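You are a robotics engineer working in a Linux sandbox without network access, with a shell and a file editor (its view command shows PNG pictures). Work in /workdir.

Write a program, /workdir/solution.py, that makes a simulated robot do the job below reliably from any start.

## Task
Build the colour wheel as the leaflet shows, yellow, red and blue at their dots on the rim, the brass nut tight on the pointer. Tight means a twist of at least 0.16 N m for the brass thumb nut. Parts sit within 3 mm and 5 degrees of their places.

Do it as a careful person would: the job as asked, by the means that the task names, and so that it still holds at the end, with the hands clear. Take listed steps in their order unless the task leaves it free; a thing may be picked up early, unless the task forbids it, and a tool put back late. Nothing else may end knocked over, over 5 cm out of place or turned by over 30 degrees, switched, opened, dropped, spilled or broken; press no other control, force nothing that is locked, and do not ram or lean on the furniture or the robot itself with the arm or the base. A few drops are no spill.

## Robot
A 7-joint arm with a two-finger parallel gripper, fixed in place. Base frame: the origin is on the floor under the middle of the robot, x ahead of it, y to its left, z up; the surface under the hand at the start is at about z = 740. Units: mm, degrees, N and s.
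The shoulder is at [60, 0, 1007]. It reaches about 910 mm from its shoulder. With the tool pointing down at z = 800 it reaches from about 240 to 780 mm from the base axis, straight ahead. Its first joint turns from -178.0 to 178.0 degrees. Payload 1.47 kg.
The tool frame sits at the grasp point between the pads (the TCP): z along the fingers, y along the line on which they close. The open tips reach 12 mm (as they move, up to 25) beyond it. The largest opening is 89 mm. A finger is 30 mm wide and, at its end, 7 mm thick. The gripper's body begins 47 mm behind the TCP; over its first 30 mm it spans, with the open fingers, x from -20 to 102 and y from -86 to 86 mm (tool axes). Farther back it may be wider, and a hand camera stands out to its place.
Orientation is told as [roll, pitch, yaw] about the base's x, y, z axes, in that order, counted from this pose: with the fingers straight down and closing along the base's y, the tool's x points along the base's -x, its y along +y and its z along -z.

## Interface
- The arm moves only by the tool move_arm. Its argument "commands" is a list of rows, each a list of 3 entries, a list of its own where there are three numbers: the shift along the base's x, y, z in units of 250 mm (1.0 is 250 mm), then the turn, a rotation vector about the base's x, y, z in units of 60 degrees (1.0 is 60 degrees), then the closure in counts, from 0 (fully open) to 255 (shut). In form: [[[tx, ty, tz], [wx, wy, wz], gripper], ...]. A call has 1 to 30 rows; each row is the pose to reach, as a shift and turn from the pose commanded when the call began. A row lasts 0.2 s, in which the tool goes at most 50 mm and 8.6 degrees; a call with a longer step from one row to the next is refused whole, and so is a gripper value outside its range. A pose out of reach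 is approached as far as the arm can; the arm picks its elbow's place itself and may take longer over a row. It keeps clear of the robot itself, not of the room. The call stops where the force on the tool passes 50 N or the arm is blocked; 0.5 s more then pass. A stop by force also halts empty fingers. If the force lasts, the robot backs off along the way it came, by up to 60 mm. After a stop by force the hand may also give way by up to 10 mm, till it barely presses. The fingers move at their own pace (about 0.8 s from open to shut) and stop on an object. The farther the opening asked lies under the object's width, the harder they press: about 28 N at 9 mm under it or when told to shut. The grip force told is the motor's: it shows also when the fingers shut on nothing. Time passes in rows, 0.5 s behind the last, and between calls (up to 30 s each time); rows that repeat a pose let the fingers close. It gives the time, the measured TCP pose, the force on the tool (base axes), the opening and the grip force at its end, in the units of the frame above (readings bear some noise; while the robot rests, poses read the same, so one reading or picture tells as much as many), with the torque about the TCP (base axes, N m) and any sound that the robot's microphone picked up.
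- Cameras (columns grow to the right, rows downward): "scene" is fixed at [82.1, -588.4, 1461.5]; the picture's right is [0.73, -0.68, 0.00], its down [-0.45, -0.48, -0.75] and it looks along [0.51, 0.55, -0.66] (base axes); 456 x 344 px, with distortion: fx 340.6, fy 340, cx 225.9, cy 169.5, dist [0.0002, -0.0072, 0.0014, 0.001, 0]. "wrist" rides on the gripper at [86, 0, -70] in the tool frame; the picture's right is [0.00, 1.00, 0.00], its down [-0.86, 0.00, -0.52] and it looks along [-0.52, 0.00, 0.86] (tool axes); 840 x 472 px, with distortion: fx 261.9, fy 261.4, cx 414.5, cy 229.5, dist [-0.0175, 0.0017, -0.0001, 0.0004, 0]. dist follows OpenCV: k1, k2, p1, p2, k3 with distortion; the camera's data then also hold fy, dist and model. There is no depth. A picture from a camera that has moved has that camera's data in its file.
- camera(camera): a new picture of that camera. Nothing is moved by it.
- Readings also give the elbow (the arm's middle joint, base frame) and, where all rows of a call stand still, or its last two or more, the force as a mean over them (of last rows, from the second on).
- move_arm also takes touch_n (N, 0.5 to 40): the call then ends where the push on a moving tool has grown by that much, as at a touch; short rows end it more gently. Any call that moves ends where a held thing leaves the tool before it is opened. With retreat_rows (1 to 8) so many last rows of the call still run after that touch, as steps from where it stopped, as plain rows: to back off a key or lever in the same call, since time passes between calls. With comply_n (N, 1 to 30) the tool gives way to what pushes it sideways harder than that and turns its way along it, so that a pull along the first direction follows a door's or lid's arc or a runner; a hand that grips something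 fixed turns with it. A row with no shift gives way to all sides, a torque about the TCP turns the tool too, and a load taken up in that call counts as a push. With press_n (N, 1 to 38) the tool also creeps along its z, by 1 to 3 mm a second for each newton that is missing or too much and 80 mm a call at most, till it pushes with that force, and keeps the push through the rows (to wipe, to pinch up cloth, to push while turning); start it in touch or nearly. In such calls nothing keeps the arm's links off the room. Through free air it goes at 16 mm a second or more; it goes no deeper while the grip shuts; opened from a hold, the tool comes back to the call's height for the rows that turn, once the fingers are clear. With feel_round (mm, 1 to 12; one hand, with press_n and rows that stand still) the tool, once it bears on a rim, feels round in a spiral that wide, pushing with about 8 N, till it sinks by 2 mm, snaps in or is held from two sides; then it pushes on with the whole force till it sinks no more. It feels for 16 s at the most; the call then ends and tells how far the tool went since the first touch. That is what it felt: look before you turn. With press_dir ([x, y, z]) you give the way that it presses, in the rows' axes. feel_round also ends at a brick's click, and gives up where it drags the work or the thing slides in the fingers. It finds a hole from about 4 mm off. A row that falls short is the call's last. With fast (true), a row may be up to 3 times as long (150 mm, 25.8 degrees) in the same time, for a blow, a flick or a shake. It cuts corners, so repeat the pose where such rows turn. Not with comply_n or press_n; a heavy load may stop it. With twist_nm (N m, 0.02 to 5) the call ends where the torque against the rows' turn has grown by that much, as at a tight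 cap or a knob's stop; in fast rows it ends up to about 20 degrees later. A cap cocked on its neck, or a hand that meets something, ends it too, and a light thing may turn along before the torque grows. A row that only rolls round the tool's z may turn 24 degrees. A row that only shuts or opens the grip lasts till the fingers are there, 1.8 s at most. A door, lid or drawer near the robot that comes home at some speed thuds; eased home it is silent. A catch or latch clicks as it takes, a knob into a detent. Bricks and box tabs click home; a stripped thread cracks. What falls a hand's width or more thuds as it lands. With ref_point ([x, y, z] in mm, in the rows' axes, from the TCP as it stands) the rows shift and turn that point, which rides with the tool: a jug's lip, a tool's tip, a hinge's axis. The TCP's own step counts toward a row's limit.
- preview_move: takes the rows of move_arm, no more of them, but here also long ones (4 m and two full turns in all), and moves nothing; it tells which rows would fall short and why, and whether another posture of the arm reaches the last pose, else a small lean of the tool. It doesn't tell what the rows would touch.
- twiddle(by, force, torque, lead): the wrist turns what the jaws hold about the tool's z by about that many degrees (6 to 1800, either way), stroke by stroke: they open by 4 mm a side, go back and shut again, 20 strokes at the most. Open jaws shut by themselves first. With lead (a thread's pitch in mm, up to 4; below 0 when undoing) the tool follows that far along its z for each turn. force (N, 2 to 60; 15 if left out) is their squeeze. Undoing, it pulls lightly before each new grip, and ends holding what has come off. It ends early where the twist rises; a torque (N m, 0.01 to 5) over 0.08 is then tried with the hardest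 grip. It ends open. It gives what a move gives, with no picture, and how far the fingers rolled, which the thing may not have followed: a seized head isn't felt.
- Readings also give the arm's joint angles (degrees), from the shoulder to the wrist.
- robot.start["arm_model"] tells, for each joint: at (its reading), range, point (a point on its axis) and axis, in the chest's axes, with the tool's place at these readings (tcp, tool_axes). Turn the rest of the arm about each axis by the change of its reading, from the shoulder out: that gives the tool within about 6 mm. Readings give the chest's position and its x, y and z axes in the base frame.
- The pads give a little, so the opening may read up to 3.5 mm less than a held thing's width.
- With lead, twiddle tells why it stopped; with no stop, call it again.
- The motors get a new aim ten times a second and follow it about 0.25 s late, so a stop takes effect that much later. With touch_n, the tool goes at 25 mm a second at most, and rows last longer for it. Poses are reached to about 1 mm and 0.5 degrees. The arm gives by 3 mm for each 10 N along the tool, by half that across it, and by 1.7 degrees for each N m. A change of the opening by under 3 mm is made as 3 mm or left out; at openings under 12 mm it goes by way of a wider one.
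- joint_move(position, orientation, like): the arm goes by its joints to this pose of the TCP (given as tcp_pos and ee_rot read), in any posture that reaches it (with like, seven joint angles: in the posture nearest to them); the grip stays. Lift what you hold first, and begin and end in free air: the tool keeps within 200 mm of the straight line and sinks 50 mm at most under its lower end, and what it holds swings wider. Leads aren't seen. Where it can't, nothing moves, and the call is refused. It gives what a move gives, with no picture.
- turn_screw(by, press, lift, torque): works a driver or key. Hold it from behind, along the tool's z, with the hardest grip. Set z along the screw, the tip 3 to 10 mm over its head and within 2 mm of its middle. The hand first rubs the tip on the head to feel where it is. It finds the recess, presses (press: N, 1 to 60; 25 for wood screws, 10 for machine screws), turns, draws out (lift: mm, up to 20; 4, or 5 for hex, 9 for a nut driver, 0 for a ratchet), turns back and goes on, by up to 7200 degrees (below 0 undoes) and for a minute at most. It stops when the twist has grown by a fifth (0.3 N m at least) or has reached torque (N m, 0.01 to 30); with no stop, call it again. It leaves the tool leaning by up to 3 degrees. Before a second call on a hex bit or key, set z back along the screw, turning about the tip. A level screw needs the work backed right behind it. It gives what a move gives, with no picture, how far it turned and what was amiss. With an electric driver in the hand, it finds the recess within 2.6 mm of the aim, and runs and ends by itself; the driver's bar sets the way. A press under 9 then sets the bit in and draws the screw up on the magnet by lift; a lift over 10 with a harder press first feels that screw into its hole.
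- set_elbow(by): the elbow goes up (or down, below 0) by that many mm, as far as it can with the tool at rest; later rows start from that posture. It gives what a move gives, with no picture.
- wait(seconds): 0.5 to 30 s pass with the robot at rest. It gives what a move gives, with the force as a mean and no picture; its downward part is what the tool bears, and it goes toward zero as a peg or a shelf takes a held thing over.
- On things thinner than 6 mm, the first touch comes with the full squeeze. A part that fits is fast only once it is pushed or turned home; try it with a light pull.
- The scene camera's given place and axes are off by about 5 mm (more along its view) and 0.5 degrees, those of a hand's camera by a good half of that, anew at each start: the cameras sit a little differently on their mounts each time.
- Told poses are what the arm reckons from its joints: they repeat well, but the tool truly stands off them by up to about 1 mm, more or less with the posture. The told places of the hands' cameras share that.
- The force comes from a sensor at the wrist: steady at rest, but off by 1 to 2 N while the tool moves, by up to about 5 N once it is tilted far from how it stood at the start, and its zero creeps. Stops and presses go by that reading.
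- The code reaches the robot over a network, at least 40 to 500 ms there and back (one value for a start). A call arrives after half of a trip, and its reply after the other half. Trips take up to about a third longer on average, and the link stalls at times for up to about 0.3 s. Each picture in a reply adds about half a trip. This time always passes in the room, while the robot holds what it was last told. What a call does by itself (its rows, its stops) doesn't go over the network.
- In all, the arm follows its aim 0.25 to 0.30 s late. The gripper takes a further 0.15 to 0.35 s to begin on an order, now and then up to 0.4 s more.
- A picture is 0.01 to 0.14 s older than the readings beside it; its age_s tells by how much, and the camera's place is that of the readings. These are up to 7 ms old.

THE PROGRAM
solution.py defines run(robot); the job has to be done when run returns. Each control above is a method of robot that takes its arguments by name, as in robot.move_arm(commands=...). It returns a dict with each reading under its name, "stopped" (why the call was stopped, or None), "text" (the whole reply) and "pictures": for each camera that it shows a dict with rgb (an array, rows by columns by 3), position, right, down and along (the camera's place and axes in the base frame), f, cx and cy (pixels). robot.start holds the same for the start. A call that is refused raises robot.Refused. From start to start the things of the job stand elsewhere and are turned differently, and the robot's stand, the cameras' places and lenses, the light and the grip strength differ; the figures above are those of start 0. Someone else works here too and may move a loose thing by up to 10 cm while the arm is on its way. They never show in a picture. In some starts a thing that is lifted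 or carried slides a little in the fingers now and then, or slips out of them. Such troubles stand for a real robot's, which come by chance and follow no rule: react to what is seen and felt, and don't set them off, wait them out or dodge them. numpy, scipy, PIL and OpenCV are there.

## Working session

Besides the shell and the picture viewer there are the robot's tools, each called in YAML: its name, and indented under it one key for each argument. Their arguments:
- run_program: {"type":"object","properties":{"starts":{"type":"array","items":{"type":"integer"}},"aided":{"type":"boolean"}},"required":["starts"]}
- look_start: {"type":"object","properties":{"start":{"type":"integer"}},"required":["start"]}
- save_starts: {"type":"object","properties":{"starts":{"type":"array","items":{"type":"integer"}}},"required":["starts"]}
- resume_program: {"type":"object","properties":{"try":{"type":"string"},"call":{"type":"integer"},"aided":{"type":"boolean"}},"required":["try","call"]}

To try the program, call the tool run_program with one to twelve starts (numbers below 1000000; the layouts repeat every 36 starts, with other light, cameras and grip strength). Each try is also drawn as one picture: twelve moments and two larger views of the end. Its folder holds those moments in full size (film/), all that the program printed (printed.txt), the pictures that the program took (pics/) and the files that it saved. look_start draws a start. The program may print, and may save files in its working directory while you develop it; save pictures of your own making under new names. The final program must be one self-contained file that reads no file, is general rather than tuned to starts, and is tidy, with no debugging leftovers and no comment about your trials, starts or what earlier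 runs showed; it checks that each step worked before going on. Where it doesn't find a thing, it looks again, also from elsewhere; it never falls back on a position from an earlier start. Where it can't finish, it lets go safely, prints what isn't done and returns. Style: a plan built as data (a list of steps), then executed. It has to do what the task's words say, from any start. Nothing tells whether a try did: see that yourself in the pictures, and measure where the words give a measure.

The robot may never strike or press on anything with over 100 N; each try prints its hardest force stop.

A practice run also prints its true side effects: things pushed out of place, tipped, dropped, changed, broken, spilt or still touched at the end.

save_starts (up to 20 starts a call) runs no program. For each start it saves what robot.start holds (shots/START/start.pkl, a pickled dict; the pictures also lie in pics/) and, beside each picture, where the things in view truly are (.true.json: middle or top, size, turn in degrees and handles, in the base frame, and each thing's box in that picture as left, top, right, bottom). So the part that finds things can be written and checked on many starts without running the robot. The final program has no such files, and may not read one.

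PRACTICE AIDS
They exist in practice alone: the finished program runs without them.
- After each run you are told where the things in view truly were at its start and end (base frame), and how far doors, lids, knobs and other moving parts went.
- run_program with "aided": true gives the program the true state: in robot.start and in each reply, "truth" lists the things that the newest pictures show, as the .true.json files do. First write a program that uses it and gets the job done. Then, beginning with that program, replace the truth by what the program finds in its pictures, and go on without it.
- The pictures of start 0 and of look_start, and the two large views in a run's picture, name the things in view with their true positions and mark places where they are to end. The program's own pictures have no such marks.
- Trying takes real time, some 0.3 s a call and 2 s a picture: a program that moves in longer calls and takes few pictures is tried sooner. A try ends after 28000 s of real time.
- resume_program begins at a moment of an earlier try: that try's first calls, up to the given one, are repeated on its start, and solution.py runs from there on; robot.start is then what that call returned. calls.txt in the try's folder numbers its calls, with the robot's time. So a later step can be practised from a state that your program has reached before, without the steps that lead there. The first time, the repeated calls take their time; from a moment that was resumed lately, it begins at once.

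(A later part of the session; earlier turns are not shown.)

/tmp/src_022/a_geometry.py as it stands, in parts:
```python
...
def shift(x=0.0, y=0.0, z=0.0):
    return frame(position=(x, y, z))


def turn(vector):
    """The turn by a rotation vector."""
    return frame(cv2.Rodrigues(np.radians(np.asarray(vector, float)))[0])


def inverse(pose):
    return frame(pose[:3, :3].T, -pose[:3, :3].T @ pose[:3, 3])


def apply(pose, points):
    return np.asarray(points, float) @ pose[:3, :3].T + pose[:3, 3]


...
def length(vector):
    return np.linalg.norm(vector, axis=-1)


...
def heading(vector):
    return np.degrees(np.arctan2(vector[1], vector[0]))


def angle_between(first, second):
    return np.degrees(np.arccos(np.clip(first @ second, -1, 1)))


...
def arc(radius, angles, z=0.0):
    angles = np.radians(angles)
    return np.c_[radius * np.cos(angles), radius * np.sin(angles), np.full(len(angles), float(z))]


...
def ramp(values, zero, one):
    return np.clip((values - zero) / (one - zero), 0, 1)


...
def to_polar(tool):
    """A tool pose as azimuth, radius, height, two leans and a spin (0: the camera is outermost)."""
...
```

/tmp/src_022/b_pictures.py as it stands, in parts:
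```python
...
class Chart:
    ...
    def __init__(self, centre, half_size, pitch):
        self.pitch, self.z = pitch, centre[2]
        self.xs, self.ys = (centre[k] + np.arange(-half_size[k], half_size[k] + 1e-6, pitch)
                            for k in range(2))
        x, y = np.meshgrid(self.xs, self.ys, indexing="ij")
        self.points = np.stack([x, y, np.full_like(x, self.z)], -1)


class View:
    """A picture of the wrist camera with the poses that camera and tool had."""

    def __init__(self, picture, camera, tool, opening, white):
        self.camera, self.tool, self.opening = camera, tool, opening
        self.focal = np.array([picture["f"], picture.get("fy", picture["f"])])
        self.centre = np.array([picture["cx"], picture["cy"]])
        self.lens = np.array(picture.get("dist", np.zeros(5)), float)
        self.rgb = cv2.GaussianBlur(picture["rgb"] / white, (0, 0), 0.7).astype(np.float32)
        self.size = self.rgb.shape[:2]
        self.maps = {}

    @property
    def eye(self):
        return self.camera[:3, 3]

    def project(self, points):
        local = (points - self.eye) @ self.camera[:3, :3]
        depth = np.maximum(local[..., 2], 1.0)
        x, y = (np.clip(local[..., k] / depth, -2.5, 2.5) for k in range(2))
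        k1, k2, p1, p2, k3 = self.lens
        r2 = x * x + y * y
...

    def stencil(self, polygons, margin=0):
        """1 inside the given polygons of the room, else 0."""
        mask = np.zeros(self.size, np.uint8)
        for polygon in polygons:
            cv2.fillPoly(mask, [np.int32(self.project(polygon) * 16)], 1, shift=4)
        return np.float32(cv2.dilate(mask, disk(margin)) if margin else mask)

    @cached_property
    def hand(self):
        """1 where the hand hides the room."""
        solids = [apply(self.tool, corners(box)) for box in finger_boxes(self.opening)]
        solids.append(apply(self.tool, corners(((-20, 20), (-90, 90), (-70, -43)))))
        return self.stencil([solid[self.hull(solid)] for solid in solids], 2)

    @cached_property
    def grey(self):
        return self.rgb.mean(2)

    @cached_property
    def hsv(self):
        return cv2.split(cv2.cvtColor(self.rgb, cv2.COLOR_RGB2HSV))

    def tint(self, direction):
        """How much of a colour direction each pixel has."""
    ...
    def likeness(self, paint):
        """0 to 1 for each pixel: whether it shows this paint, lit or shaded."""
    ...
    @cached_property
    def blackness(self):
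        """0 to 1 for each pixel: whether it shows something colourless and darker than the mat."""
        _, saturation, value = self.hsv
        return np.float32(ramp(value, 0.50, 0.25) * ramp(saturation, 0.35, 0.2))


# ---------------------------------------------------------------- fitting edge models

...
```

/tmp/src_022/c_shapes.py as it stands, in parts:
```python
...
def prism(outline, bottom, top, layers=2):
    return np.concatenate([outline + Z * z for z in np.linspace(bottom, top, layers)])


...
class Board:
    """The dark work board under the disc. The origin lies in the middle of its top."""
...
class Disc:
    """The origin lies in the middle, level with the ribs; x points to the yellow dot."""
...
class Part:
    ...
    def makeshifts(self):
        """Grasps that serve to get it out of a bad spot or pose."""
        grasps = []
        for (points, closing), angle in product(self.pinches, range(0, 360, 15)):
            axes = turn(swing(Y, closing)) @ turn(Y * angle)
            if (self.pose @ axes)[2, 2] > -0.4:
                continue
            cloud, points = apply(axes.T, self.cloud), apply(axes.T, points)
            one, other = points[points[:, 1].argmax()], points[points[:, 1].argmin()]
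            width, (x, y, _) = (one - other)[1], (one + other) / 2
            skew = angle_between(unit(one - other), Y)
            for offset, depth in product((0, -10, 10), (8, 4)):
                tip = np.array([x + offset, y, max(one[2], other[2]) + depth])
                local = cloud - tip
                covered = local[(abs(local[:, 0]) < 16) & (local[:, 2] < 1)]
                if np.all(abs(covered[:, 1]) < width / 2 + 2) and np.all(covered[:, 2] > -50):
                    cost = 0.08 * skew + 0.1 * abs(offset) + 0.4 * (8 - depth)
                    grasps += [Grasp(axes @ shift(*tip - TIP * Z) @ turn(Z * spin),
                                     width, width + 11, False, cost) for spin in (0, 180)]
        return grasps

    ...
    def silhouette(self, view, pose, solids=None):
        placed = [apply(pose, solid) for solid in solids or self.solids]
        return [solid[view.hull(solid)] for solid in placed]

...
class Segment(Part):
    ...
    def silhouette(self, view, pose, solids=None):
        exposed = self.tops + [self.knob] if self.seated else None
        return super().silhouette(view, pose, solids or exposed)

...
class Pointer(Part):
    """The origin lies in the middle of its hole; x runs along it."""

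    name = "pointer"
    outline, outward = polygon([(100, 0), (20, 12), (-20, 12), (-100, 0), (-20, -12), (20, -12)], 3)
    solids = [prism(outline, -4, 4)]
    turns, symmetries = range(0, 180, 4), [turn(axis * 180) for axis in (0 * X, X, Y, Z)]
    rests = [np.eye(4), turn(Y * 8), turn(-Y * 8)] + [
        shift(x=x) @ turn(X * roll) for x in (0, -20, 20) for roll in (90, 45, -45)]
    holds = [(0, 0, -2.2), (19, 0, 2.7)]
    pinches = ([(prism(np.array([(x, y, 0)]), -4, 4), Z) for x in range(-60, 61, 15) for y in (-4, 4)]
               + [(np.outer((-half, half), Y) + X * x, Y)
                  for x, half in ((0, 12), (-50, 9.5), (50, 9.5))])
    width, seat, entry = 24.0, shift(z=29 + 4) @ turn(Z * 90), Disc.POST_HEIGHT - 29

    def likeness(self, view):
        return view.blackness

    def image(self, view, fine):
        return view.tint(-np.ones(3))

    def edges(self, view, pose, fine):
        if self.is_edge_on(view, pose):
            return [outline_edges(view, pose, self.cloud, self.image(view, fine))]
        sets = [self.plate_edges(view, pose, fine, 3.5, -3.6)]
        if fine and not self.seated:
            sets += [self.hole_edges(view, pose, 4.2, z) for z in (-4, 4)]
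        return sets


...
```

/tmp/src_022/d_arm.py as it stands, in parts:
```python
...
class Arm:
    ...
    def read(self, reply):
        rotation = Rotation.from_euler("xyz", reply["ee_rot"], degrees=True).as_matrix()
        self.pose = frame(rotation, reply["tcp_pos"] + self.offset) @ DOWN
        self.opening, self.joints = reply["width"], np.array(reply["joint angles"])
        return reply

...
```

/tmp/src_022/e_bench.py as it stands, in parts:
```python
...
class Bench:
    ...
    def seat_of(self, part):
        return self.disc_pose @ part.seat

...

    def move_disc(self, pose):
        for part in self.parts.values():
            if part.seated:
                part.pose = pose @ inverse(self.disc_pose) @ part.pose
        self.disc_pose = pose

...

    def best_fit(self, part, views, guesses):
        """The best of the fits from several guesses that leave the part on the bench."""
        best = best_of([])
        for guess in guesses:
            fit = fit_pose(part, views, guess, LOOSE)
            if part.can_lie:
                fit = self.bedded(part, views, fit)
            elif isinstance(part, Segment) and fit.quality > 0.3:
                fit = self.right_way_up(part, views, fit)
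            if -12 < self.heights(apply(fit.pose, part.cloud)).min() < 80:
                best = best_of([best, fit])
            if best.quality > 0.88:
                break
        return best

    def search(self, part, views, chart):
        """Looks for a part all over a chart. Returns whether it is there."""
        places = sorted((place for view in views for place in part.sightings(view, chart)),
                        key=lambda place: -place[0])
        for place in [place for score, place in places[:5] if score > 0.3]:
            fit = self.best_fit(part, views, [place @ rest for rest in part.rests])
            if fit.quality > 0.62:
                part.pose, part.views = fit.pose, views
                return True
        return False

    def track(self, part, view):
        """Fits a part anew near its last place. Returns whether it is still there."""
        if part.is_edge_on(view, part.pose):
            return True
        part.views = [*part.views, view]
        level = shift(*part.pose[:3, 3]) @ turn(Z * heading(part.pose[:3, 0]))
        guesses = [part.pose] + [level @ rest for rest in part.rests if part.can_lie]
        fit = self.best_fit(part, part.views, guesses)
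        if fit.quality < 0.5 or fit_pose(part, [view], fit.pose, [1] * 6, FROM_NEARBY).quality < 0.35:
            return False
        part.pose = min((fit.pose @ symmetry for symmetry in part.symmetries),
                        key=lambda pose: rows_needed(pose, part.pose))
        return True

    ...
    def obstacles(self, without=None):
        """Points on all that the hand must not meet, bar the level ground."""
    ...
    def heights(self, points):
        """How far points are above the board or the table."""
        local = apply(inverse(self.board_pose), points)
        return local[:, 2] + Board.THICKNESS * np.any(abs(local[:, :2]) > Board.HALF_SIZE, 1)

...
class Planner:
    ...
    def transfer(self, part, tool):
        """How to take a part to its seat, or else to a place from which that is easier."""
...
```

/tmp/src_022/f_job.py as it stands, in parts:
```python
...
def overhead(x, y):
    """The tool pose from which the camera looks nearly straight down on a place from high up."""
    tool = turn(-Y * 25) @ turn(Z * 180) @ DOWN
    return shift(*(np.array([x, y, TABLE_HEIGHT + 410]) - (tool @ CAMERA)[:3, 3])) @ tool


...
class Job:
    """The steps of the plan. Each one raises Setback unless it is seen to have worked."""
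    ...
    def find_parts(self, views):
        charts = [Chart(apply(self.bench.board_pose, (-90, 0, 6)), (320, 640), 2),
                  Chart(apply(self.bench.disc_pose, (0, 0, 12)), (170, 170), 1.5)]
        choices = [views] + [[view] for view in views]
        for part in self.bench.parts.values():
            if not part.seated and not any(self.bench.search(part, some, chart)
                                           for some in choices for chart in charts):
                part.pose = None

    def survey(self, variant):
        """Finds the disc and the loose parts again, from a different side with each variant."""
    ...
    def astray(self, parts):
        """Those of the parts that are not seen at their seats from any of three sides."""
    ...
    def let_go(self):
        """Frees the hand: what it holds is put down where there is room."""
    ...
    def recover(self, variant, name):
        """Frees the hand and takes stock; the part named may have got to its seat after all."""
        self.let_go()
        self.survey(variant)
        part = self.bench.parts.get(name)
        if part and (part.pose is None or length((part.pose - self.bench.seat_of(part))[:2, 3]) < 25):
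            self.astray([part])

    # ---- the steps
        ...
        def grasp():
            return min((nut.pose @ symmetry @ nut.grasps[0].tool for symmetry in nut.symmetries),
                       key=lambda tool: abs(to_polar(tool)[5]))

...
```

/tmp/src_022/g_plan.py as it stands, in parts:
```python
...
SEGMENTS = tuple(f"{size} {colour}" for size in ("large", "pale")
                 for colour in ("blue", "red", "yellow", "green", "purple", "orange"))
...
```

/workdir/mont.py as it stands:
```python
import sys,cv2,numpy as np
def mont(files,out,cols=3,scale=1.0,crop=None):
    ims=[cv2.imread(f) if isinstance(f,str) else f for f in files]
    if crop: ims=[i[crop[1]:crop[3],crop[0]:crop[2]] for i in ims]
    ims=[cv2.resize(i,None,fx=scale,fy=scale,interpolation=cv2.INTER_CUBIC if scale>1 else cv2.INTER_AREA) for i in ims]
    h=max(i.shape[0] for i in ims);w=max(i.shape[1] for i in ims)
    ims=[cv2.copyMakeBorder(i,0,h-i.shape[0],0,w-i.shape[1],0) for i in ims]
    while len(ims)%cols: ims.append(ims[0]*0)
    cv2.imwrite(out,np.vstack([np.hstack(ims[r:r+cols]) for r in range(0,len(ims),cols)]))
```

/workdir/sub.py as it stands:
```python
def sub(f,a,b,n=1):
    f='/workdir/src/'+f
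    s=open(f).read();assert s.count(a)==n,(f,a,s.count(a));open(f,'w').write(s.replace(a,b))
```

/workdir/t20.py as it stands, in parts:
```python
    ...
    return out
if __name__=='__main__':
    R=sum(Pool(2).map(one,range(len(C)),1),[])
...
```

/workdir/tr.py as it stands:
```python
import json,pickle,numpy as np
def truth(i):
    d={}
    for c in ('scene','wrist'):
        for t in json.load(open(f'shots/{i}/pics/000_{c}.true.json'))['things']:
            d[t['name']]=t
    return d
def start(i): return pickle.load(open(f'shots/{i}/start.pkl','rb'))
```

```bash
cd /workdir && python - <<'E'
from sub import sub
sub('b_pictures.py','''    @property
    def eye(self):''','''    def repainted(self, rgb):
        return View(self.picture, self.camera, self.tool, self.opening, rgb)

    @property
    def eye(self):''')
sub('b_pictures.py','''    def __init__(self, picture, camera, tool, opening, white):
        self.camera, self.tool, self.opening = camera, tool, opening
        self.focal = np.array([picture["f"], picture.get("fy", picture["f"])])
        self.centre = np.array([picture["cx"], picture["cy"]])
        self.lens = np.array(picture.get("dist", np.zeros(5)), float)
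        self.rgb = cv2.GaussianBlur(picture["rgb"] / white, (0, 0), 0.7).astype(np.float32)
        self.size = self.rgb.shape[:2]
        self.maps = {}

    def repainted(self, rgb):
        return View(self.picture, self.camera, self.tool, self.opening, rgb)
''','''    def __init__(self, picture, camera, tool, opening, white):
        self.camera, self.tool, self.opening = camera, tool, opening
        self.focal = np.array([picture["f"], picture.get("fy", picture["f"])])
        self.centre = np.array([picture["cx"], picture["cy"]])
        self.lens = np.array(picture.get("dist", np.zeros(5)), float)
        self.size = picture["rgb"].shape[:2]
        self.set_colours(cv2.GaussianBlur(picture["rgb"] / white, (0, 0), 0.7))

    def set_colours(self, rgb):
        self.rgb, self.maps = np.float32(rgb), {}
        self.grey, self.hsv = self.rgb.mean(2), cv2.split(cv2.cvtColor(self.rgb, cv2.COLOR_RGB2HSV))
''')
sub('b_pictures.py','''    @cached_property
    def grey(self):
        return self.rgb.mean(2)

    @cached_property
    def hsv(self):
        return cv2.split(cv2.cvtColor(self.rgb, cv2.COLOR_RGB2HSV))

''','')
sub('b_pictures.py','''    @cached_property
    def blackness(self):
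        """0 to 1 for each pixel: whether it shows something colourless and darker than the mat."""
        _, saturation, value = self.hsv
        return np.float32(ramp(value, 0.50, 0.25) * ramp(saturation, 0.35, 0.2))
''','''    def blackness(self):
        """0 to 1 for each pixel: whether it shows something colourless and darker than the mat."""
        if "black" not in self.maps:
            _, saturation, value = self.hsv
            self.maps["black"] = np.float32(ramp(value, 0.50, 0.25) * ramp(saturation, 0.35, 0.2))
        return self.maps["black"]
''')
sub('c_shapes.py','view.blackness','view.blackness()')
sub('e_bench.py','''    def move_disc(self, pose):''','''    def bleach(self, view):
        """Paints the seated segments grey in a view, so that a part lying on them stands out."""
        rgb = view.rgb.copy()
        for part in self.parts.values():
            if part.seated and isinstance(part, Segment):
                inside = view.stencil(part.silhouette(view, part.pose), 2) > view.hand
                painted = view.rgb[inside & (part.likeness(view) > 0.5)]
                if len(painted):
                    paint = np.median(painted, 0)
                    shade = np.clip(view.rgb[inside] @ paint / (paint @ paint), 0.85, 1.1)
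                    share = ramp(length(view.rgb[inside] - np.outer(shade, paint)), 0.22, 0.1)
                    rgb[inside] += share[:, None] * (0.8 - rgb[inside])
        view.set_colours(rgb)

    def move_disc(self, pose):''')
sub('e_bench.py','''            if -12 < self.heights(apply(fit.pose, part.cloud)).min() < 80:
                best''','''            if self.is_on_bench(apply(fit.pose, part.cloud)):
                best''')
sub('e_bench.py','''    def best_fit(self, part, views, guesses):''','''    def is_on_bench(self, cloud):
        """Whether a thing is neither high in the air nor sunk into the ground or the disc."""
        local = apply(inverse(self.disc_pose), cloud)
        over_disc = local[length(local[:, :2]) < Disc.RADIUS - 6]
        return (-12 < self.heights(cloud).min() < 80
                and np.all(over_disc[:, 2] > -Disc.POCKET_DEPTH - 6))

    def best_fit(self, part, views, guesses):''')
sub('e_bench.py','''        part.views = [*part.views, view]
''','''        self.bleach(view)
        part.views = [*part.views, view]
''')
sub('f_job.py','''(-90, 0, 6)), (320, 640), 2)''','''(-75, 0, 6)), (300, 640), 2)''')
sub('f_job.py','''        choices = [views] + [[view] for view in views]
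''','''        choices = [views] + [[view] for view in views]
        for view in views:
            self.bench.bleach(view)
''')
sub('f_job.py','''        if part.can_lie:
            track(''','''        if part.can_lie or len(part.views) == 1:
            track(''')
sub('c_shapes.py','product((0, -10, 10), (8, 4))','product((0, -10, 10), (8, 4, 2))')
sub('c_shapes.py','((0, 12), (-50, 9.5), (50, 9.5))','((0, 12), (-45, 10.3), (45, 10.3), (-70, 6.5), (70, 6.5))')
E
OMP_NUM_THREADS=1 python t20.py v | grep "XX\|pale\|nut\| of \|start15.*pointer" | grep -v 021_start12
```

```text
   1 016_start0 333 pale blue e [0.9 0.1 0.7] tilt 1/0 q 0.84 views 3 final True cost 0.0 t 3.3
XX 6 021_start11 485 pointer e [-2.   9.   8.7] tilt 85/84 q 0.66 views 1 final False cost 1.6 t 4.9
XX 14 021_start11 623 pointer e [-1.   5.3  5.3] tilt 83/84 q 0.76 views 1 final False cost 1.0 t 3.7
   27 021_start13 237 pale blue e [ 0.3 -0.2  0.7] tilt 17/17 q 0.91 views 3 final True cost 0.0 t 3.3
   28 021_start13 313 pale red e [0.3 0.4 1.2] tilt 1/0 q 0.73 views 3 final True cost 0.0 t 3.7
   29 021_start13 355 pale yellow e [ 0.2 -0.1 -0.3] tilt 117/114 q 0.88 views 3 final False cost 0.0 t 5.7
   30 021_start13 501 pale orange e [-0.1  0.6  0.7] tilt 2/0 q 0.63 views 3 final True cost 0.8 t 5.6
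   31 021_start13 515 pale orange e [-0.4  0.3  1.3] tilt 2/0 q 0.66 views 3 final True cost 0.8 t 5.2
   32 021_start13 632 nut e [0.6 0.4 0.4] tilt 0/0 q 0.61 views 3 final False cost 1.0 t 1.2
   33 021_start13 648 nut e [0.8 0.7 0.4] tilt 0/0 q 0.63 views 3 final False cost 1.0 t 3.8
   34 021_start13 659 nut e [ 0.5 -0.4  0.4] tilt 0/0 q 0.70 views 3 final False cost 1.0 t 1.2
XX 35 021_start13 671 nut e [-1.3  3.1 -9.2] tilt 2/0 q 0.83 views 1 NO ROOM t 5.1
XX 36 021_start13 684 nut e [ 2.1  3.7 -9.2] tilt 3/0 q 0.79 views 1 NO ROOM t 4.7
   37 021_start13 699 nut e [ 0.4 -0.5  0.4] tilt 0/0 q 0.62 views 3 final False cost 1.0 t 1.2
   38 021_start13 713 nut e [0.5 0.8 0.4] tilt 0/0 q 0.62 views 3 final False cost 1.0 t 1.1
XX 39 021_start13 735 nut e [ 1.7  4.7 -6.2] tilt 89/0 q 0.72 views 1 NO ROOM t 4.9
   40 021_start13 749 nut e [0.5 0.5 0.4] tilt 0/0 q 0.66 views 3 final False cost 1.0 t 1.2
   42 021_start14 345 pale red e [-0.5 -0.6  0.8] tilt 10/11 q 0.92 views 3 final True cost 0.0 t 3.3
   53 022_start11 307 pale purple e [-0.1  0.3  1.2] tilt 1/0 q 0.90 views 3 final True cost 0.0 t 2.2
   59 022_start12 342 pale purple e [-0.7 -0.1 -0.1] tilt 165/163 q 0.88 views 3 final False cost 2.9 t 2.3
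   65 022_start13 540 nut e [-0.6 -0.6  0.4] tilt 180/180 q 0.82 views 3 final False cost 9.6 t 0.9
   67 022_start14 286 pale red e [-0.4 -0.1  1.2] tilt 1/0 q 0.62 views 3 final True cost 0.0 t 2.9
   68 022_start14 296 pale red e [-0.3  0.5  0.8] tilt 3/0 q 0.63 views 3 final True cost 0.0 t 3.0
   69 022_start14 315 pale red e [-0.3  0.1  1.3] tilt 1/0 q 0.71 views 3 final True cost 0.0 t 2.8
   70 022_start14 326 pale red e [-0.   0.2  1.2] tilt 3/0 q 0.66 views 3 final True cost 0.0 t 2.9
   71 022_start14 338 pale red e [-0.4 -0.   1.2] tilt 1/0 q 0.68 views 3 final True cost 0.0 t 3.8
   72 022_start14 350 pale red e [-0.3 -0.1  1.4] tilt 1/0 q 0.75 views 3 final True cost 0.0 t 2.4
   73 022_start14 358 pale red e [-0.3  0.1  1. ] tilt 2/0 q 0.68 views 3 final True cost 0.0 t 3.0
   74 022_start14 374 pale red e [-0.2 -0.1  1.2] tilt 1/0 q 0.68 views 3 final True cost 0.0 t 3.3
   75 022_start14 386 pale red e [-0.3 -0.   1.2] tilt 1/0 q 0.76 views 3 final True cost 0.0 t 2.6
   76 022_start14 504 pale orange e [-0.3 -0.3  0.8] tilt 0/0 q 0.91 views 3 final True cost 0.0 t 2.0
   79 022_start14 680 nut e [0.5 0.  0.4] tilt 0/0 q 0.84 views 3 final True cost 0.0 t 1.0
   82 022_start15 266 pale red e [0.5 0.3 1.5] tilt 8/8 q 0.73 views 3 final True cost 0.0 t 3.3
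   83 022_start15 274 pale red e [0.2 0.6 1.3] tilt 8/8 q 0.65 views 3 final True cost 0.0 t 3.3
   84 022_start15 289 pale red e [0.3 0.9 1.3] tilt 9/8 q 0.78 views 3 final True cost 0.0 t 3.4
   85 022_start15 302 pale red e [0.6 0.6 1.3] tilt 9/8 q 0.78 views 3 final True cost 0.0 t 3.3
   86 022_start15 320 pale red e [0.3 0.9 1.6] tilt 9/8 q 0.70 views 3 final True cost 0.0 t 3.2
   87 022_start15 328 pale red e [0.2 0.5 1.4] tilt 9/8 q 0.78 views 3 final True cost 0.0 t 3.3
   88 022_start15 340 pale red e [0.6 0.4 1.1] tilt 8/8 q 0.71 views 3 final True cost 0.0 t 3.3
   89 022_start15 356 pale red e [0.4 0.8 1.3] tilt 10/8 q 0.70 views 3 final True cost 0.8 t 3.2
   91 022_start15 574 pointer e [0.6 0.3 0.5] tilt 1/0 q 0.70 views 3 final False cost 2.4 t 1.9
   92 022_start15 589 pointer e [0.8 1.  0.9] tilt 1/0 q 0.66 views 3 final False cost 2.4 t 1.6
   93 022_start15 597 pointer e [0.4 0.3 0.6] tilt 0/0 q 0.65 views 3 final False cost 2.4 t 1.9
   94 022_start15 609 pointer e [0.5 0.1 0.9] tilt 2/0 q 0.70 views 3 final False cost 2.4 t 1.9
   95 022_start15 630 pointer e [-0.2  0.1 -0.1] tilt 3/0 q 0.67 views 3 final False cost 2.4 t 1.6
   96 022_start15 638 pointer e [-0.1  0.4  0.3] tilt 2/0 q 0.73 views 3 final False cost 2.4 t 1.8
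   97 022_start15 650 pointer e [-0.2  0.3  0.4] tilt 3/0 q 0.67 views 3 final False cost 2.4 t 1.8
   98 022_start15 716 nut e [0.7 0.1 0.4] tilt 95/90 q 0.76 views 3 final False cost 2.6 t 2.6
   99 022_start16 268 pale red e [0.4 0.6 0.7] tilt 5/4 q 0.82 views 3 final True cost 0.0 t 3.2
   100 022_start16 309 pale yellow e [-0.2  0.1  0.6] tilt 11/12 q 0.90 views 3 final True cost 0.0 t 2.2
   103 022_start16 557 nut e [ 0.2 -0.7 -0.4] tilt 1/0 q 0.88 views 3 final True cost 0.0 t 2.3
112 of 117
```

```bash
cd /workdir && python - <<'E'
from sub import sub
sub('e_bench.py','''rgb[inside] += share[:, None] * (0.8 - rgb[inside])''','''rgb[inside] += share[:, None] * (view.grey[inside, None] - rgb[inside])''')
sub('e_bench.py','''Paints the seated segments grey in a view, so that a part lying on them stands out.''','''Takes the colour out of the seated segments, so that a part lying on them stands out.''')
E
OMP_NUM_THREADS=1 python t20.py v | grep "XX\|pale [or]\|pointer\| of " | cut -c1-110
```

```text
   2 016_start9 456 pointer e [0.1 0.1 0.7] tilt 0/0 q 0.87 views 3 final True cost 0.0 t 1.6
   3 016_start9 482 pointer e [ 0.7  0.4 -0.1] tilt 11/11 q 0.80 views 3 final True cost 0.0 t 1.0
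   6 021_start11 485 pointer e [ 1.3  2.3 -1.1] tilt 84/84 q 0.63 views 3 final False cost 1.0 t 2.5
   7 021_start11 509 pointer e [-0.6  0.5  0.1] tilt 93/84 q 0.68 views 3 final False cost 1.0 t 3.3
   8 021_start11 517 pointer e [ 0.3  1.1 -0.3] tilt 84/84 q 0.65 views 3 final False cost 1.0 t 2.7
   9 021_start11 527 pointer e [ 1.3  2.4 -1. ] tilt 84/84 q 0.73 views 3 final False cost 1.0 t 2.4
   10 021_start11 549 pointer e [-0.1  1.3 -0. ] tilt 84/84 q 0.69 views 3 final False cost 1.0 t 1.9
   11 021_start11 559 pointer e [ 1.4  2.8 -1.3] tilt 85/84 q 0.67 views 3 final False cost 1.0 t 2.9
   12 021_start11 581 pointer e [-0.   0.5 -0.4] tilt 84/84 q 0.63 views 3 final False cost 1.0 t 3.6
   13 021_start11 603 pointer e [-0.   0.8 -0.5] tilt 84/84 q 0.67 views 3 final False cost 1.0 t 2.2
   14 021_start11 623 pointer e [-2.1 -2.1 -0.9] tilt 83/84 q 0.67 views 3 final False cost 1.0 t 2.6
   28 021_start13 313 pale red e [0.5 0.7 1.1] tilt 3/0 q 0.76 views 3 final True cost 0.0 t 3.3
   30 021_start13 501 pale orange e [-0.4  0.6  0.8] tilt 2/0 q 0.62 views 3 final True cost 0.8 t 4.7
   31 021_start13 515 pale orange e [-0.5  0.5  1.3] tilt 1/0 q 0.71 views 3 final True cost 0.8 t 5.0
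XX 35 021_start13 671 nut e [-1.3  3.1 -9.2] tilt 2/0 q 0.83 views 1 NO ROOM t 5.1
XX 36 021_start13 684 nut e [ 2.1  3.7 -9.2] tilt 3/0 q 0.79 views 1 NO ROOM t 4.4
XX 39 021_start13 735 nut e [ 1.7  4.7 -6.2] tilt 89/0 q 0.72 views 1 NO ROOM t 4.6
   42 021_start14 345 pale red e [-0.5 -0.6  0.8] tilt 10/11 q 0.93 views 3 final True cost 0.0 t 3.0
   43 021_start14 539 pointer e [-0.4 -1.9 -1.5] tilt 89/90 q 0.77 views 3 final False cost 2.4 t 1.7
   44 021_start14 563 pointer e [ 0.3 -0.5 -1.7] tilt 91/90 q 0.80 views 3 final False cost 2.4 t 1.8
   45 021_start14 571 pointer e [-0.2 -1.3 -1.5] tilt 89/90 q 0.78 views 3 final False cost 2.4 t 1.7
   46 021_start14 591 pointer e [ 0.1  1.  -1.1] tilt 90/90 q 0.76 views 3 final False cost 2.4 t 1.8
   47 021_start14 611 pointer e [ 0.4 -0.3 -1.9] tilt 91/90 q 0.79 views 3 final False cost 2.4 t 1.8
   48 021_start14 621 pointer e [ 0.9  2.8 -1.7] tilt 90/90 q 0.78 views 3 final False cost 2.4 t 1.6
   49 021_start14 631 pointer e [-0.5 -2.  -1.9] tilt 90/90 q 0.78 views 3 final False cost 2.4 t 2.0
   50 021_start14 653 pointer e [ 0.1 -0.6 -2. ] tilt 90/90 q 0.82 views 3 final False cost 2.4 t 1.8
   51 021_start14 663 pointer e [-0.7 -1.9 -1.4] tilt 89/90 q 0.75 views 3 final False cost 2.4 t 1.2
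   62 022_start12 486 pointer e [-0.1 -0.4 -0.1] tilt 91/90 q 0.64 views 3 final False cost 2.4 t 2.1
   67 022_start14 286 pale red e [-0.3 -0.1  1.2] tilt 1/0 q 0.63 views 3 final True cost 0.0 t 3.3
   68 022_start14 296 pale red e [-0.7 -0.   0.5] tilt 3/0 q 0.58 views 3 final True cost 0.0 t 3.3
   69 022_start14 315 pale red e [-0.   0.1  1.2] tilt 2/0 q 0.71 views 3 final True cost 0.0 t 3.1
   70 022_start14 326 pale red e [ 0.  -0.2  1.3] tilt 1/0 q 0.69 views 3 final True cost 0.0 t 3.3
   71 022_start14 338 pale red e [-0.1  0.3  1.2] tilt 3/0 q 0.67 views 3 final True cost 0.0 t 4.1
   72 022_start14 350 pale red e [-0.2 -0.1  1.4] tilt 2/0 q 0.76 views 3 final True cost 0.0 t 2.6
   73 022_start14 358 pale red e [-0.2  0.2  0.9] tilt 2/0 q 0.67 views 3 final True cost 0.0 t 3.4
   74 022_start14 374 pale red e [-0.2 -0.1  1.3] tilt 1/0 q 0.69 views 3 final True cost 0.0 t 3.8
   75 022_start14 386 pale red e [-0.3 -0.1  1.2] tilt 1/0 q 0.77 views 3 final True cost 0.0 t 3.0
   76 022_start14 504 pale orange e [-0.3 -0.3  0.8] tilt 0/0 q 0.91 views 3 final True cost 0.0 t 2.2
   78 022_start14 601 pointer e [ 1.1  1.6 -0.2] tilt 82/81 q 0.67 views 3 final False cost 2.6 t 3.2
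   82 022_start15 266 pale red e [0.5 0.3 1.5] tilt 8/8 q 0.73 views 3 final True cost 0.0 t 3.7
   83 022_start15 274 pale red e [0.3 0.5 1.3] tilt 9/8 q 0.65 views 3 final True cost 0.0 t 3.6
   84 022_start15 289 pale red e [0.2 0.9 1.2] tilt 10/8 q 0.78 views 3 final True cost 0.0 t 3.5
   85 022_start15 302 pale red e [0.7 0.6 1.3] tilt 9/8 q 0.78 views 3 final True cost 0.0 t 3.6
   86 022_start15 320 pale red e [0.3 1.  1.5] tilt 9/8 q 0.71 views 3 final True cost 0.8 t 3.6
   87 022_start15 328 pale red e [0.2 0.5 1.4] tilt 9/8 q 0.78 views 3 final True cost 0.0 t 3.6
   88 022_start15 340 pale red e [0.7 0.4 1.1] tilt 8/8 q 0.72 views 3 final True cost 0.0 t 3.6
   89 022_start15 356 pale red e [0.5 0.8 1.2] tilt 10/8 q 0.70 views 3 final True cost 0.8 t 3.6
   91 022_start15 574 pointer e [0.4 0.2 0.4] tilt 1/0 q 0.85 views 3 final False cost 2.4 t 2.5
   92 022_start15 589 pointer e [0.2 0.2 0.6] tilt 1/0 q 0.83 views 3 final False cost 2.4 t 2.0
   93 022_start15 597 pointer e [0.3 0.1 0.3] tilt 0/0 q 0.80 views 3 final False cost 2.4 t 2.3
   94 022_start15 609 pointer e [ 0.4 -0.2  0.5] tilt 2/0 q 0.79 views 3 final False cost 2.4 t 2.6
   95 022_start15 630 pointer e [-0.5 -0.1  0.1] tilt 1/0 q 0.81 views 3 final False cost 2.4 t 2.0
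   96 022_start15 638 pointer e [-0.3  0.1  0. ] tilt 0/0 q 0.84 views 3 final False cost 2.4 t 2.5
   97 022_start15 650 pointer e [-0.4  0.3  0.5] tilt 1/0 q 0.84 views 3 final False cost 2.4 t 2.3
   99 022_start16 268 pale red e [0.3 0.7 0.7] tilt 6/4 q 0.80 views 3 final True cost 0.0 t 3.8
   102 022_start16 491 pointer e [ 0.2 -0.  -0.4] tilt 67/116 q 0.67 views 3 final False cost 1.0 t 2.1
114 of 117
```

```bash
cd /workdir && python - <<'E'
from sub import sub
sub('c_shapes.py','product((0, -10, 10), (8, 4, 2))','product((0, -10, 10), (8, 4))')
sub('c_shapes.py','''    pinches = ([(prism(np.array([(x, y, 0)]), -4, 4), Z) for x in range(-60, 61, 15) for y in (-4, 4)]
               + [(np.outer((-half, half), Y) + X * x, Y)
                  for x, half in ((0, 12), (-45, 10.3), (45, 10.3), (-70, 6.5), (70, 6.5))])
''','''    pinches = [(np.array([(x, y, -4), (x, y, 4)]), Z) for x in range(-60, 61, 15) for y in (-4, 4)]
    pinches += [(np.array([(x, -y, z), (x, y, z)]), Y) for z in (-2, 2)
                for x, y in ((0, 12), (-45, 10.3), (45, 10.3), (-70, 6.5), (70, 6.5))]
''')
sub('e_bench.py','''    def search(self, part, views, chart):''','''    def search(self, part, views, chart, quality):''')
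sub('e_bench.py','''            if fit.quality > 0.62:
                part.pose, part.views''','''            if fit.quality > quality:
                part.pose, part.views''')
sub('f_job.py','''        choices = [views] + [[view] for view in views]
''','''        choices = [(views, 0.62), *(([view], 0.62) for view in views), (views, 0.5)]
''')
sub('f_job.py','''not any(self.bench.search(part, some, chart)
                                           for some in choices for chart in charts)''','''not any(self.bench.search(part, some, chart, quality)
                                           for some, quality in choices for chart in charts)''')
sub('f_job.py','''        """Frees the hand and takes stock; the part named may have got to its seat after all."""
        self.let_go()
        self.survey(variant)
        part = self.bench.parts.get(name)
        if part and (part.pose is None or length((part.pose - self.bench.seat_of(part))[:2, 3]) < 25):
            self.astray([part])
''','''        """Frees the hand and takes stock.

        The part named may have got to its seat after all, and a falling nut may turn the pointer.
        """
        self.let_go()
        self.survey(variant)
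        part, pointer, nut = (self.bench.parts[key] for key in (name, "pointer", "nut"))
        if part.pose is None or length((part.pose - self.bench.seat_of(part))[:2, 3]) < 25:
            self.astray([part])
        if pointer.seated and not nut.seated:
            self.astray([pointer])
''')
E
OMP_NUM_THREADS=1 python t20.py v | grep "XX\|pointer\| of " | cut -c1-110 | awk 'NR%3==0||/XX| of /'
```

```text
   6 021_start11 485 pointer e [ 1.3  2.3 -1.1] tilt 84/84 q 0.63 views 3 final False cost 1.0 t 2.7
   9 021_start11 527 pointer e [ 1.3  2.4 -1. ] tilt 84/84 q 0.73 views 3 final False cost 1.0 t 2.6
   12 021_start11 581 pointer e [-0.   0.5 -0.4] tilt 84/84 q 0.63 views 3 final False cost 1.0 t 3.9
XX 35 021_start13 671 nut e [-1.3  3.1 -9.2] tilt 2/0 q 0.83 views 1 NO ROOM t 5.0
XX 36 021_start13 684 nut e [ 2.1  3.7 -9.2] tilt 3/0 q 0.79 views 1 NO ROOM t 4.4
XX 39 021_start13 735 nut e [ 1.7  4.7 -6.2] tilt 89/0 q 0.72 views 1 NO ROOM t 4.8
   43 021_start14 539 pointer e [-0.4 -1.9 -1.5] tilt 89/90 q 0.77 views 3 final False cost 0.0 t 1.8
   46 021_start14 591 pointer e [ 0.1  1.  -1.1] tilt 90/90 q 0.76 views 3 final False cost 0.0 t 1.8
   49 021_start14 631 pointer e [-0.5 -2.  -1.9] tilt 90/90 q 0.78 views 3 final False cost 0.0 t 1.6
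   62 022_start12 486 pointer e [-0.1 -0.4 -0.1] tilt 91/90 q 0.64 views 3 final False cost 0.0 t 2.1
   92 022_start15 589 pointer e [0.2 0.2 0.6] tilt 1/0 q 0.83 views 3 final False cost 1.6 t 2.0
   95 022_start15 630 pointer e [-0.5 -0.1  0.1] tilt 1/0 q 0.81 views 3 final False cost 1.6 t 1.9
   102 022_start16 491 pointer e [ 0.2 -0.  -0.4] tilt 67/116 q 0.67 views 3 final False cost 1.0 t 1.9
114 of 117
```

```bash
cd /workdir && cat > t21.py <<'E'
# offline: planner coverage for round parts and the pointer lying on the wheel
from lib import *
from tr import start
from multiprocessing import Pool
from scipy.spatial import cKDTree
cv2.setNumThreads(1)
order=list(SEGMENTS)+['sleeve','pointer','nut']
def one(a):
    name,kind,seed=a;rng=np.random.default_rng(seed)
    job=Job(type('R',(),{'start':start(0)}));b=job.bench
    b.disc_pose=shift(575,rng.choice([-10,90,-110]),772);b.board_pose=b.disc_pose@Board.UNDER_DISC
    for n in order[:order.index(name)]: b.parts[n].seated=True;b.parts[n].pose=b.seat_of(b.parts[n])
    p=b.parts[name];obs=b.obstacles(p)
    while True:
        r=rng.uniform(15,125) if kind[0]!='b' else rng.uniform(140,160);t=rng.uniform(0,360)
        rest={'up':np.eye(4),'down':turn(X*180),'lie':turn(Y*90),'edge':turn(X*90)}[kind.split('-')[-1]]
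        pose=shift(*(b.disc_pose[:3,3]+arc(r,[t])[0]))@turn(Z*rng.uniform(0,360))@rest
        z=774.8 if kind[0]!='b' else 749
        pose=shift(z=z-apply(pose,p.cloud)[:,2].min())@pose
        local=apply(inverse(pose),obs[obs[:,2]>z+1])
        if name=='pointer': hit=(abs(local[:,2])<4)&(abs(local[:,1])<np.minimum(12,12*(100-abs(local[:,0]))/80))
        elif name=='sleeve': hit=(abs(local[:,2])<14.5)&(length(local[:,:2])<11)
        else: hit=(local[:,2]>-13)&(local[:,2]<8)&(length(local[:,:2])<12.3)
        if not hit.any() and (kind[0]!='b' or length(apply(inverse(b.disc_pose)@pose,p.cloud)[:,:2]).min()>135): break
    p.pose=pose;tool=overhead(465,260)
    for j in range(4):
        try: tr=job.planner.transfer(p,tool)
        except Setback as e: return name,kind,-1-j,(round(r),round(t))
        if tr.final: return name,kind,j,None
        g=tr.goal
        if 0.5<abs(g[2,2])<0.9 and not p.can_lie: g=shift(*g[:3,3])@turn(Z*heading(g[:3,0]))
        p.pose=shift(z=-b.heights(apply(g,p.cloud)).min())@g
    return name,kind,9,(round(r),round(t))
if __name__=='__main__':
    kinds=[('sleeve','up'),('sleeve','lie'),('sleeve','b-lie'),('sleeve','b-up'),('nut','up'),('nut','down'),('nut','lie'),('nut','b-lie'),('nut','b-down'),('nut','b-up'),('pointer','up'),('pointer','edge')]
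    with Pool(2) as P:
        for n,k in kinds:
            R=P.map(one,[(n,k,s) for s in range(30)],1)
            print(n,k,dict(Counter(r[2] for r in R)),[r[3] for r in R if r[3]],flush=True)
E
time OMP_NUM_THREADS=1 python t21.py
```

```text
sleeve up {0: 25, 1: 5} []
sleeve lie {1: 20, 2: 5, 9: 4, -1: 1} [(71, 351), (94, 330), (119, 68), (23, 341), (117, 99)]
sleeve b-lie {2: 18, 1: 5, 9: 7} [(158, 172), (154, 330), (157, 153), (159, 68), (159, 99), (157, 19), (153, 46)]
sleeve b-up {0: 16, 1: 14} []
nut up {0: 20, 1: 9, -1: 1} [(25, 156)]
nut down {9: 10, 3: 16, -1: 3, 2: 1} [(104, 329), (25, 156), (87, 84), (124, 228), (124, 115), (47, 217), (78, 53), (94, 101), (117, 99), (37, 32), (60, 207), (112, 276), (71, 187)]
nut lie {1: 5, 9: 9, -1: 5, 3: 1, 2: 8, -2: 2} [(120, 52), (81, 262), (25, 156), (114, 279), (124, 115), (71, 49), (109, 292), (78, 53), (33, 201), (94, 101), (117, 99), (82, 256), (37, 32), (60, 207), (41, 24), (117, 284)]
nut b-lie {2: 11, 9: 10, 3: 3, 1: 2, -2: 2, -1: 2} [(159, 52), (152, 262), (152, 136), (158, 279), (160, 115), (150, 49), (150, 217), (157, 292), (159, 99), (149, 44), (152, 256), (157, 19), (159, 284), (158, 276)]
nut b-down {3: 15, 9: 13, 2: 2} [(152, 262), (148, 186), (156, 186), (160, 228), (160, 115), (150, 217), (153, 197), (156, 124), (154, 101), (148, 207), (156, 197), (158, 276), (150, 187)]
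nut b-up {1: 16, 0: 14} []
pointer up {1: 16, 0: 14} []
pointer edge {1: 30} []
real	8m13.569s
user	15m33.270s
sys	0m17.062s
```

```bash
cd /workdir && python - <<'E'
import re
s=open('t21.py').read()
s=s.replace("        if tr.final: return name,kind,j,None\n","        if V: print('  ',j,tr.final,'from',p.pose[:3,3].round(),p.pose[:3,2].round(1),'w',round(tr.grasp.width),'c',round(tr.grasp.cost,1),'lean',angle_between(tr.grasp.tool[:3,2],-Z).round(),to_polar(tr.pose@tr.grasp.tool).round(),'->',to_polar(tr.goal@tr.grasp.tool).round(),tr.goal[:3,3].round(),tr.goal[:3,2].round(1))\n        if tr.final: return name,kind,j,None\n").replace("def one(a):","V=False\ndef one(a):")
open('t21.py','w').write(s)
E
OMP_NUM_THREADS=1 python - <<'E'
import t21
t21.V=True
for a in [('sleeve','b-lie',s) for s in range(6)]+[('nut','lie',s) for s in range(4)]+[('nut','down',s) for s in range(3)]:
    print(a);print(t21.one(a))
E
```

```text
('sleeve', 'b-lie', 0)
   0 False from [ 708. -191.  760.] [-0.8 -0.6  0. ] w 29 c 1.0 lean 90.0 [-17. 684. 777.  -0.   0. -35.] -> [-32. 559. 777.  -0.   0. -28.] [ 527. -290.  760.] [-0.9 -0.5  0. ]
   1 False from [ 527. -290.  760.] [-0.9 -0.5  0. ] w 22 c 2.4 lean 30.0 [-33. 542. 776.  54. -27.  63.] -> [-34. 582. 781. -27.  13.  64.] [ 527. -335.  764.] [0. 0. 1.]
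   2 True from [ 527. -335.  764.] [0. 0. 1.] w 22 c 0.0 lean 0.0 [-36. 575. 785.   0.  -0. -24.] -> [-12. 527. 808.   0.  -0. -18.] [ 575. -110.  786.] [0. 0. 1.]
('sleeve', 'b-lie', 2, None)
('sleeve', 'b-lie', 1)
   0 False from [673. 215. 760.] [ 0.9 -0.3  0. ] w 29 c 1.0 lean 90.0 [ 20. 656. 777.  -0.  -0.  51.] -> [ 31. 548. 777.  -0.   0.  29.] [527. 270. 760.] [ 0.9 -0.5  0. ]
   1 False from [527. 270. 760.] [ 0.9 -0.5  0. ] w 22 c 2.4 lean 30.0 [ 32. 531. 776. -53. -29. -62.] -> [ 33. 571. 781.  27.  14. -63.] [527. 315. 764.] [0. 0. 1.]
   2 True from [527. 315. 764.] [0. 0. 1.] w 22 c 0.0 lean 0.0 [ 34. 563. 785.   0.  -0. -34.] -> [ 10. 523. 808.   0.  -0. -10.] [575.  90. 786.] [0. 0. 1.]
('sleeve', 'b-lie', 2, None)
('sleeve', 'b-lie', 2)
   0 False from [ 555. -261.  760.] [0.4 0.9 0. ] w 22 c 2.4 lean 30.0 [-30. 561. 776.  60.   7.  97.] -> [-33. 558. 781.  25.  16. -57.] [ 527. -290.  764.] [0. 0. 1.]
   1 True from [ 527. -290.  764.] [0. 0. 1.] w 22 c 0.0 lean 0.0 [-32. 550. 785.   0.  -0. -28.] -> [-12. 527. 808.   0.  -0. -18.] [ 575. -110.  786.] [0. 0. 1.]
('sleeve', 'b-lie', 1, None)
('sleeve', 'b-lie', 3)
   0 False from [ 563. -261.  760.] [ 1.  -0.3  0. ] w 29 c 1.0 lean 90.0 [-28. 569. 777.  -0.  -0. -77.] -> [-33. 555. 777.  -0.  -0. -57.] [ 527. -290.  760.] [1. 0. 0.]
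   1 False from [ 527. -290.  760.] [1. 0. 0.] w 22 c 4.8 lean 60.0 [ -33.  537.  780.   16.  -25. -147.] -> [-37. 567. 779.  55. -23.  67.] [ 527. -335.  764.] [0. 0. 1.]
   2 True from [ 527. -335.  764.] [0. 0. 1.] w 22 c 0.0 lean 0.0 [-36. 575. 785.   0.  -0. -24.] -> [-12. 527. 808.   0.  -0. -18.] [ 575. -110.  786.] [0. 0. 1.]
('sleeve', 'b-lie', 2, None)
('sleeve', 'b-lie', 4)
   0 False from [419. -87. 760.] [-0.9  0.4  0. ] w 22 c 7.2 lean 90.0 [-14. 369. 780.   0.  -0. -11.] -> [-13. 299. 771.  -0.  -0. -17.] [352. -65. 751.] [-0.9  0.5  0. ]
   1 False from [352. -65. 751.] [-0.9  0.5  0. ] w 22 c 7.2 lean 90.0 [-13. 299. 771.  -0.  -0. -17.] -> [-21. 312. 771.  -0.  -0.  -9.] [ 352. -110.  751.] [-0.9  0.5  0. ]
   2 False from [ 352. -110.  751.] [-0.9  0.5  0. ] w 22 c 7.2 lean 90.0 [-21. 312. 771.  -0.  -0.  -9.] -> [-28. 331. 771.  -0.  -0.  -2.] [ 352. -155.  751.] [-0.9  0.5  0. ]
   3 False from [ 352. -155.  751.] [-0.9  0.5  0. ] w 22 c 7.2 lean 90.0 [-28. 331. 771.  -0.  -0.  -2.] -> [-32. 292. 771.  -0.  -0.   2.] [ 307. -155.  751.] [-0.9  0.5  0. ]
('sleeve', 'b-lie', 9, (158, 172))
('sleeve', 'b-lie', 5)
   0 False from [ 420. -125.  760.] [-0.2  1.   0. ] w 29 c 1.0 lean 90.0 [-20. 372. 777.   0.  -0.  33.] -> [-21. 303. 768.   0.  -0.  21.] [ 352. -110.  751.] [0. 1. 0.]
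   1 False from [ 352. -110.  751.] [0. 1. 0.] w 22 c 4.8 lean 60.0 [-23. 318. 771.  28.  12. -67.] -> [ -46.  449.  770.  -58.   14. -104.] [ 352. -335.  754.] [0. 0. 1.]
   2 True from [ 352. -335.  754.] [0. 0. 1.] w 22 c 0.0 lean 0.0 [-49. 444. 776.   0.  -0. -11.] -> [-12. 527. 808.   0.  -0. -18.] [ 575. -110.  786.] [0. 0. 1.]
('sleeve', 'b-lie', 2, None)
('nut', 'lie', 0)
   0 False from [ 664. -164.  786.] [-0.8 -0.6  0. ] w 25 c 4.8 lean 60.0 [ -16.  618.  806.   24.  -17. -125.] -> [-34. 551. 776.  60.   4.  94.] [ 527. -290.  762.] [0. 0. 1.]
   1 True from [ 527. -290.  762.] [0. 0. 1.] w 25 c 0.0 lean 0.0 [-32. 550. 784.   0.  -0.   2.] -> [-12. 527. 844.   0.  -0.  12.] [ 575. -110.  822.] [0. 0. 1.]
('nut', 'lie', 1, None)
('nut', 'lie', 1)
   0 False from [649. 184. 786.] [ 0.9 -0.3  0. ] w 25 c 7.2 lean 90.0 [ 17. 617. 806.  -0.  -0. 144.] -> [ 30. 539. 781.   0.  -0. 120.] [527. 270. 761.] [ 0.9 -0.5  0. ]
   1 False from [527. 270. 761.] [ 0.9 -0.5  0. ] w 25 c 4.8 lean 60.0 [ 29. 547. 780.  26.  16. 121.] -> [ 33. 562. 780.  30.  -1.  87.] [527. 315. 761.] [ 0.5 -0.9  0. ]
   2 False from [527. 315. 761.] [ 0.5 -0.9  0. ] w 25 c 4.8 lean 60.0 [ 33. 562. 780.  30.  -1.  87.] -> [ 28. 540. 780.  30.   1.  92.] [527. 270. 761.] [ 0.5 -0.9  0. ]
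   3 False from [527. 270. 761.] [ 0.5 -0.9  0. ] w 25 c 4.8 lean 60.0 [ 28. 540. 780.  30.   1.  92.] -> [ 33. 562. 780.  30.  -1.  87.] [527. 315. 761.] [ 0.5 -0.9  0. ]
('nut', 'lie', 9, (120, 52))
('nut', 'lie', 2)
   0 False from [ 564. -190.  786.] [0.4 0.9 0. ] w 25 c 4.8 lean 60.0 [-19. 539. 806. -30.   2. -93.] -> [-30. 549. 780. -30.  -0. -90.] [ 527. -290.  761.] [0.5 0.9 0. ]
   1 False from [ 527. -290.  761.] [0.5 0.9 0. ] w 25 c 4.8 lean 60.0 [-30. 549. 780. -30.  -0. -90.] -> [-34. 573. 780. -30.  -2. -86.] [ 527. -335.  761.] [0.5 0.9 0. ]
   2 False from [ 527. -335.  761.] [0.5 0.9 0. ] w 25 c 4.8 lean 60.0 [-34. 573. 780. -30.  -2. -86.] -> [-30. 549. 780. -30.  -0. -90.] [ 527. -290.  761.] [0.5 0.9 0. ]
   3 False from [ 527. -290.  761.] [0.5 0.9 0. ] w 25 c 4.8 lean 60.0 [-30. 549. 780. -30.  -0. -90.] -> [-34. 573. 780. -30.  -2. -86.] [ 527. -335.  761.] [0.5 0.9 0. ]
('nut', 'lie', 9, (81, 262))
('nut', 'lie', 3)
('nut', 'lie', -1, (25, 156))
('nut', 'down', 0)
   0 False from [ 664. -164.  783.] [-0.  0. -1.] w 25 c 9.6 lean 120.0 [-14. 624. 802. -60.  -7. -83.] -> [-34. 551. 779.  30.   2. -86.] [ 527. -290.  761.] [0.5 0.9 0. ]
   1 False from [ 527. -290.  761.] [0.5 0.9 0. ] w 25 c 4.8 lean 60.0 [-30. 549. 780. -30.  -0. -90.] -> [-34. 573. 780. -30.  -2. -86.] [ 527. -335.  761.] [0.5 0.9 0. ]
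   2 False from [ 527. -335.  761.] [0.5 0.9 0. ] w 25 c 4.8 lean 60.0 [-34. 573. 780. -30.  -2. -86.] -> [-30. 549. 780. -30.  -0. -90.] [ 527. -290.  761.] [0.5 0.9 0. ]
   3 False from [ 527. -290.  761.] [0.5 0.9 0. ] w 25 c 4.8 lean 60.0 [-30. 549. 780. -30.  -0. -90.] -> [-34. 573. 780. -30.  -2. -86.] [ 527. -335.  761.] [0.5 0.9 0. ]
('nut', 'down', 9, (104, 329))
('nut', 'down', 1)
   0 False from [649. 184. 783.] [-0. -0. -1.] w 25 c 14.4 lean 180.0 [ 17. 617. 812.  -0.  -0.   9.] -> [ 30. 539. 786.  -0.  -0.  11.] [527. 270. 757.] [ 0. -0. -1.]
   1 False from [527. 270. 757.] [ 0. -0. -1.] w 25 c 9.6 lean 120.0 [ 32. 536. 776. -59. -10. -80.] -> [ 32. 572. 779.  27.  14. -62.] [527. 315. 761.] [-0.9  0.5  0. ]
   2 False from [527. 315. 761.] [-0.9  0.5  0. ] w 25 c 2.4 lean 30.0 [ 36. 556. 776. -55. -25. -66.] -> [ 31. 547. 780. -26.  16.  59.] [527. 270. 762.] [0. 0. 1.]
   3 True from [527. 270. 762.] [0. 0. 1.] w 25 c 0.0 lean 0.0 [ 30. 539. 784.   0.  -0. -30.] -> [ 10. 523. 844.   0.  -0. -10.] [575.  90. 822.] [0. 0. 1.]
('nut', 'down', 3, None)
('nut', 'down', 2)
   0 False from [ 564. -190.  783.] [ 0. -0. -1.] w 25 c 1.6 lean 180.0 [-21. 539. 804.  -0.  -0. -77.] -> [-32. 550. 778.   0.  -0. -66.] [ 527. -290.  757.] [ 0. -0. -1.]
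   1 False from [ 527. -290.  757.] [ 0. -0. -1.] w 25 c 9.6 lean 120.0 [-33. 539. 776.  50. -33.  56.] -> [-34. 583. 779. -27.  13.  64.] [ 527. -335.  761.] [-0.9 -0.5  0. ]
   2 False from [ 527. -335.  761.] [-0.9 -0.5  0. ] w 25 c 2.4 lean 30.0 [-37. 567. 776.  55. -23.  67.] -> [-33. 558. 780.  25.  16. -57.] [ 527. -290.  762.] [0. 0. 1.]
   3 True from [ 527. -290.  762.] [0. 0. 1.] w 25 c 0.0 lean 0.0 [-32. 550. 784.   0.  -0. -13.] -> [-12. 527. 844.   0.  -0.  12.] [ 575. -110.  822.] [0. 0. 1.]
('nut', 'down', 3, None)
```

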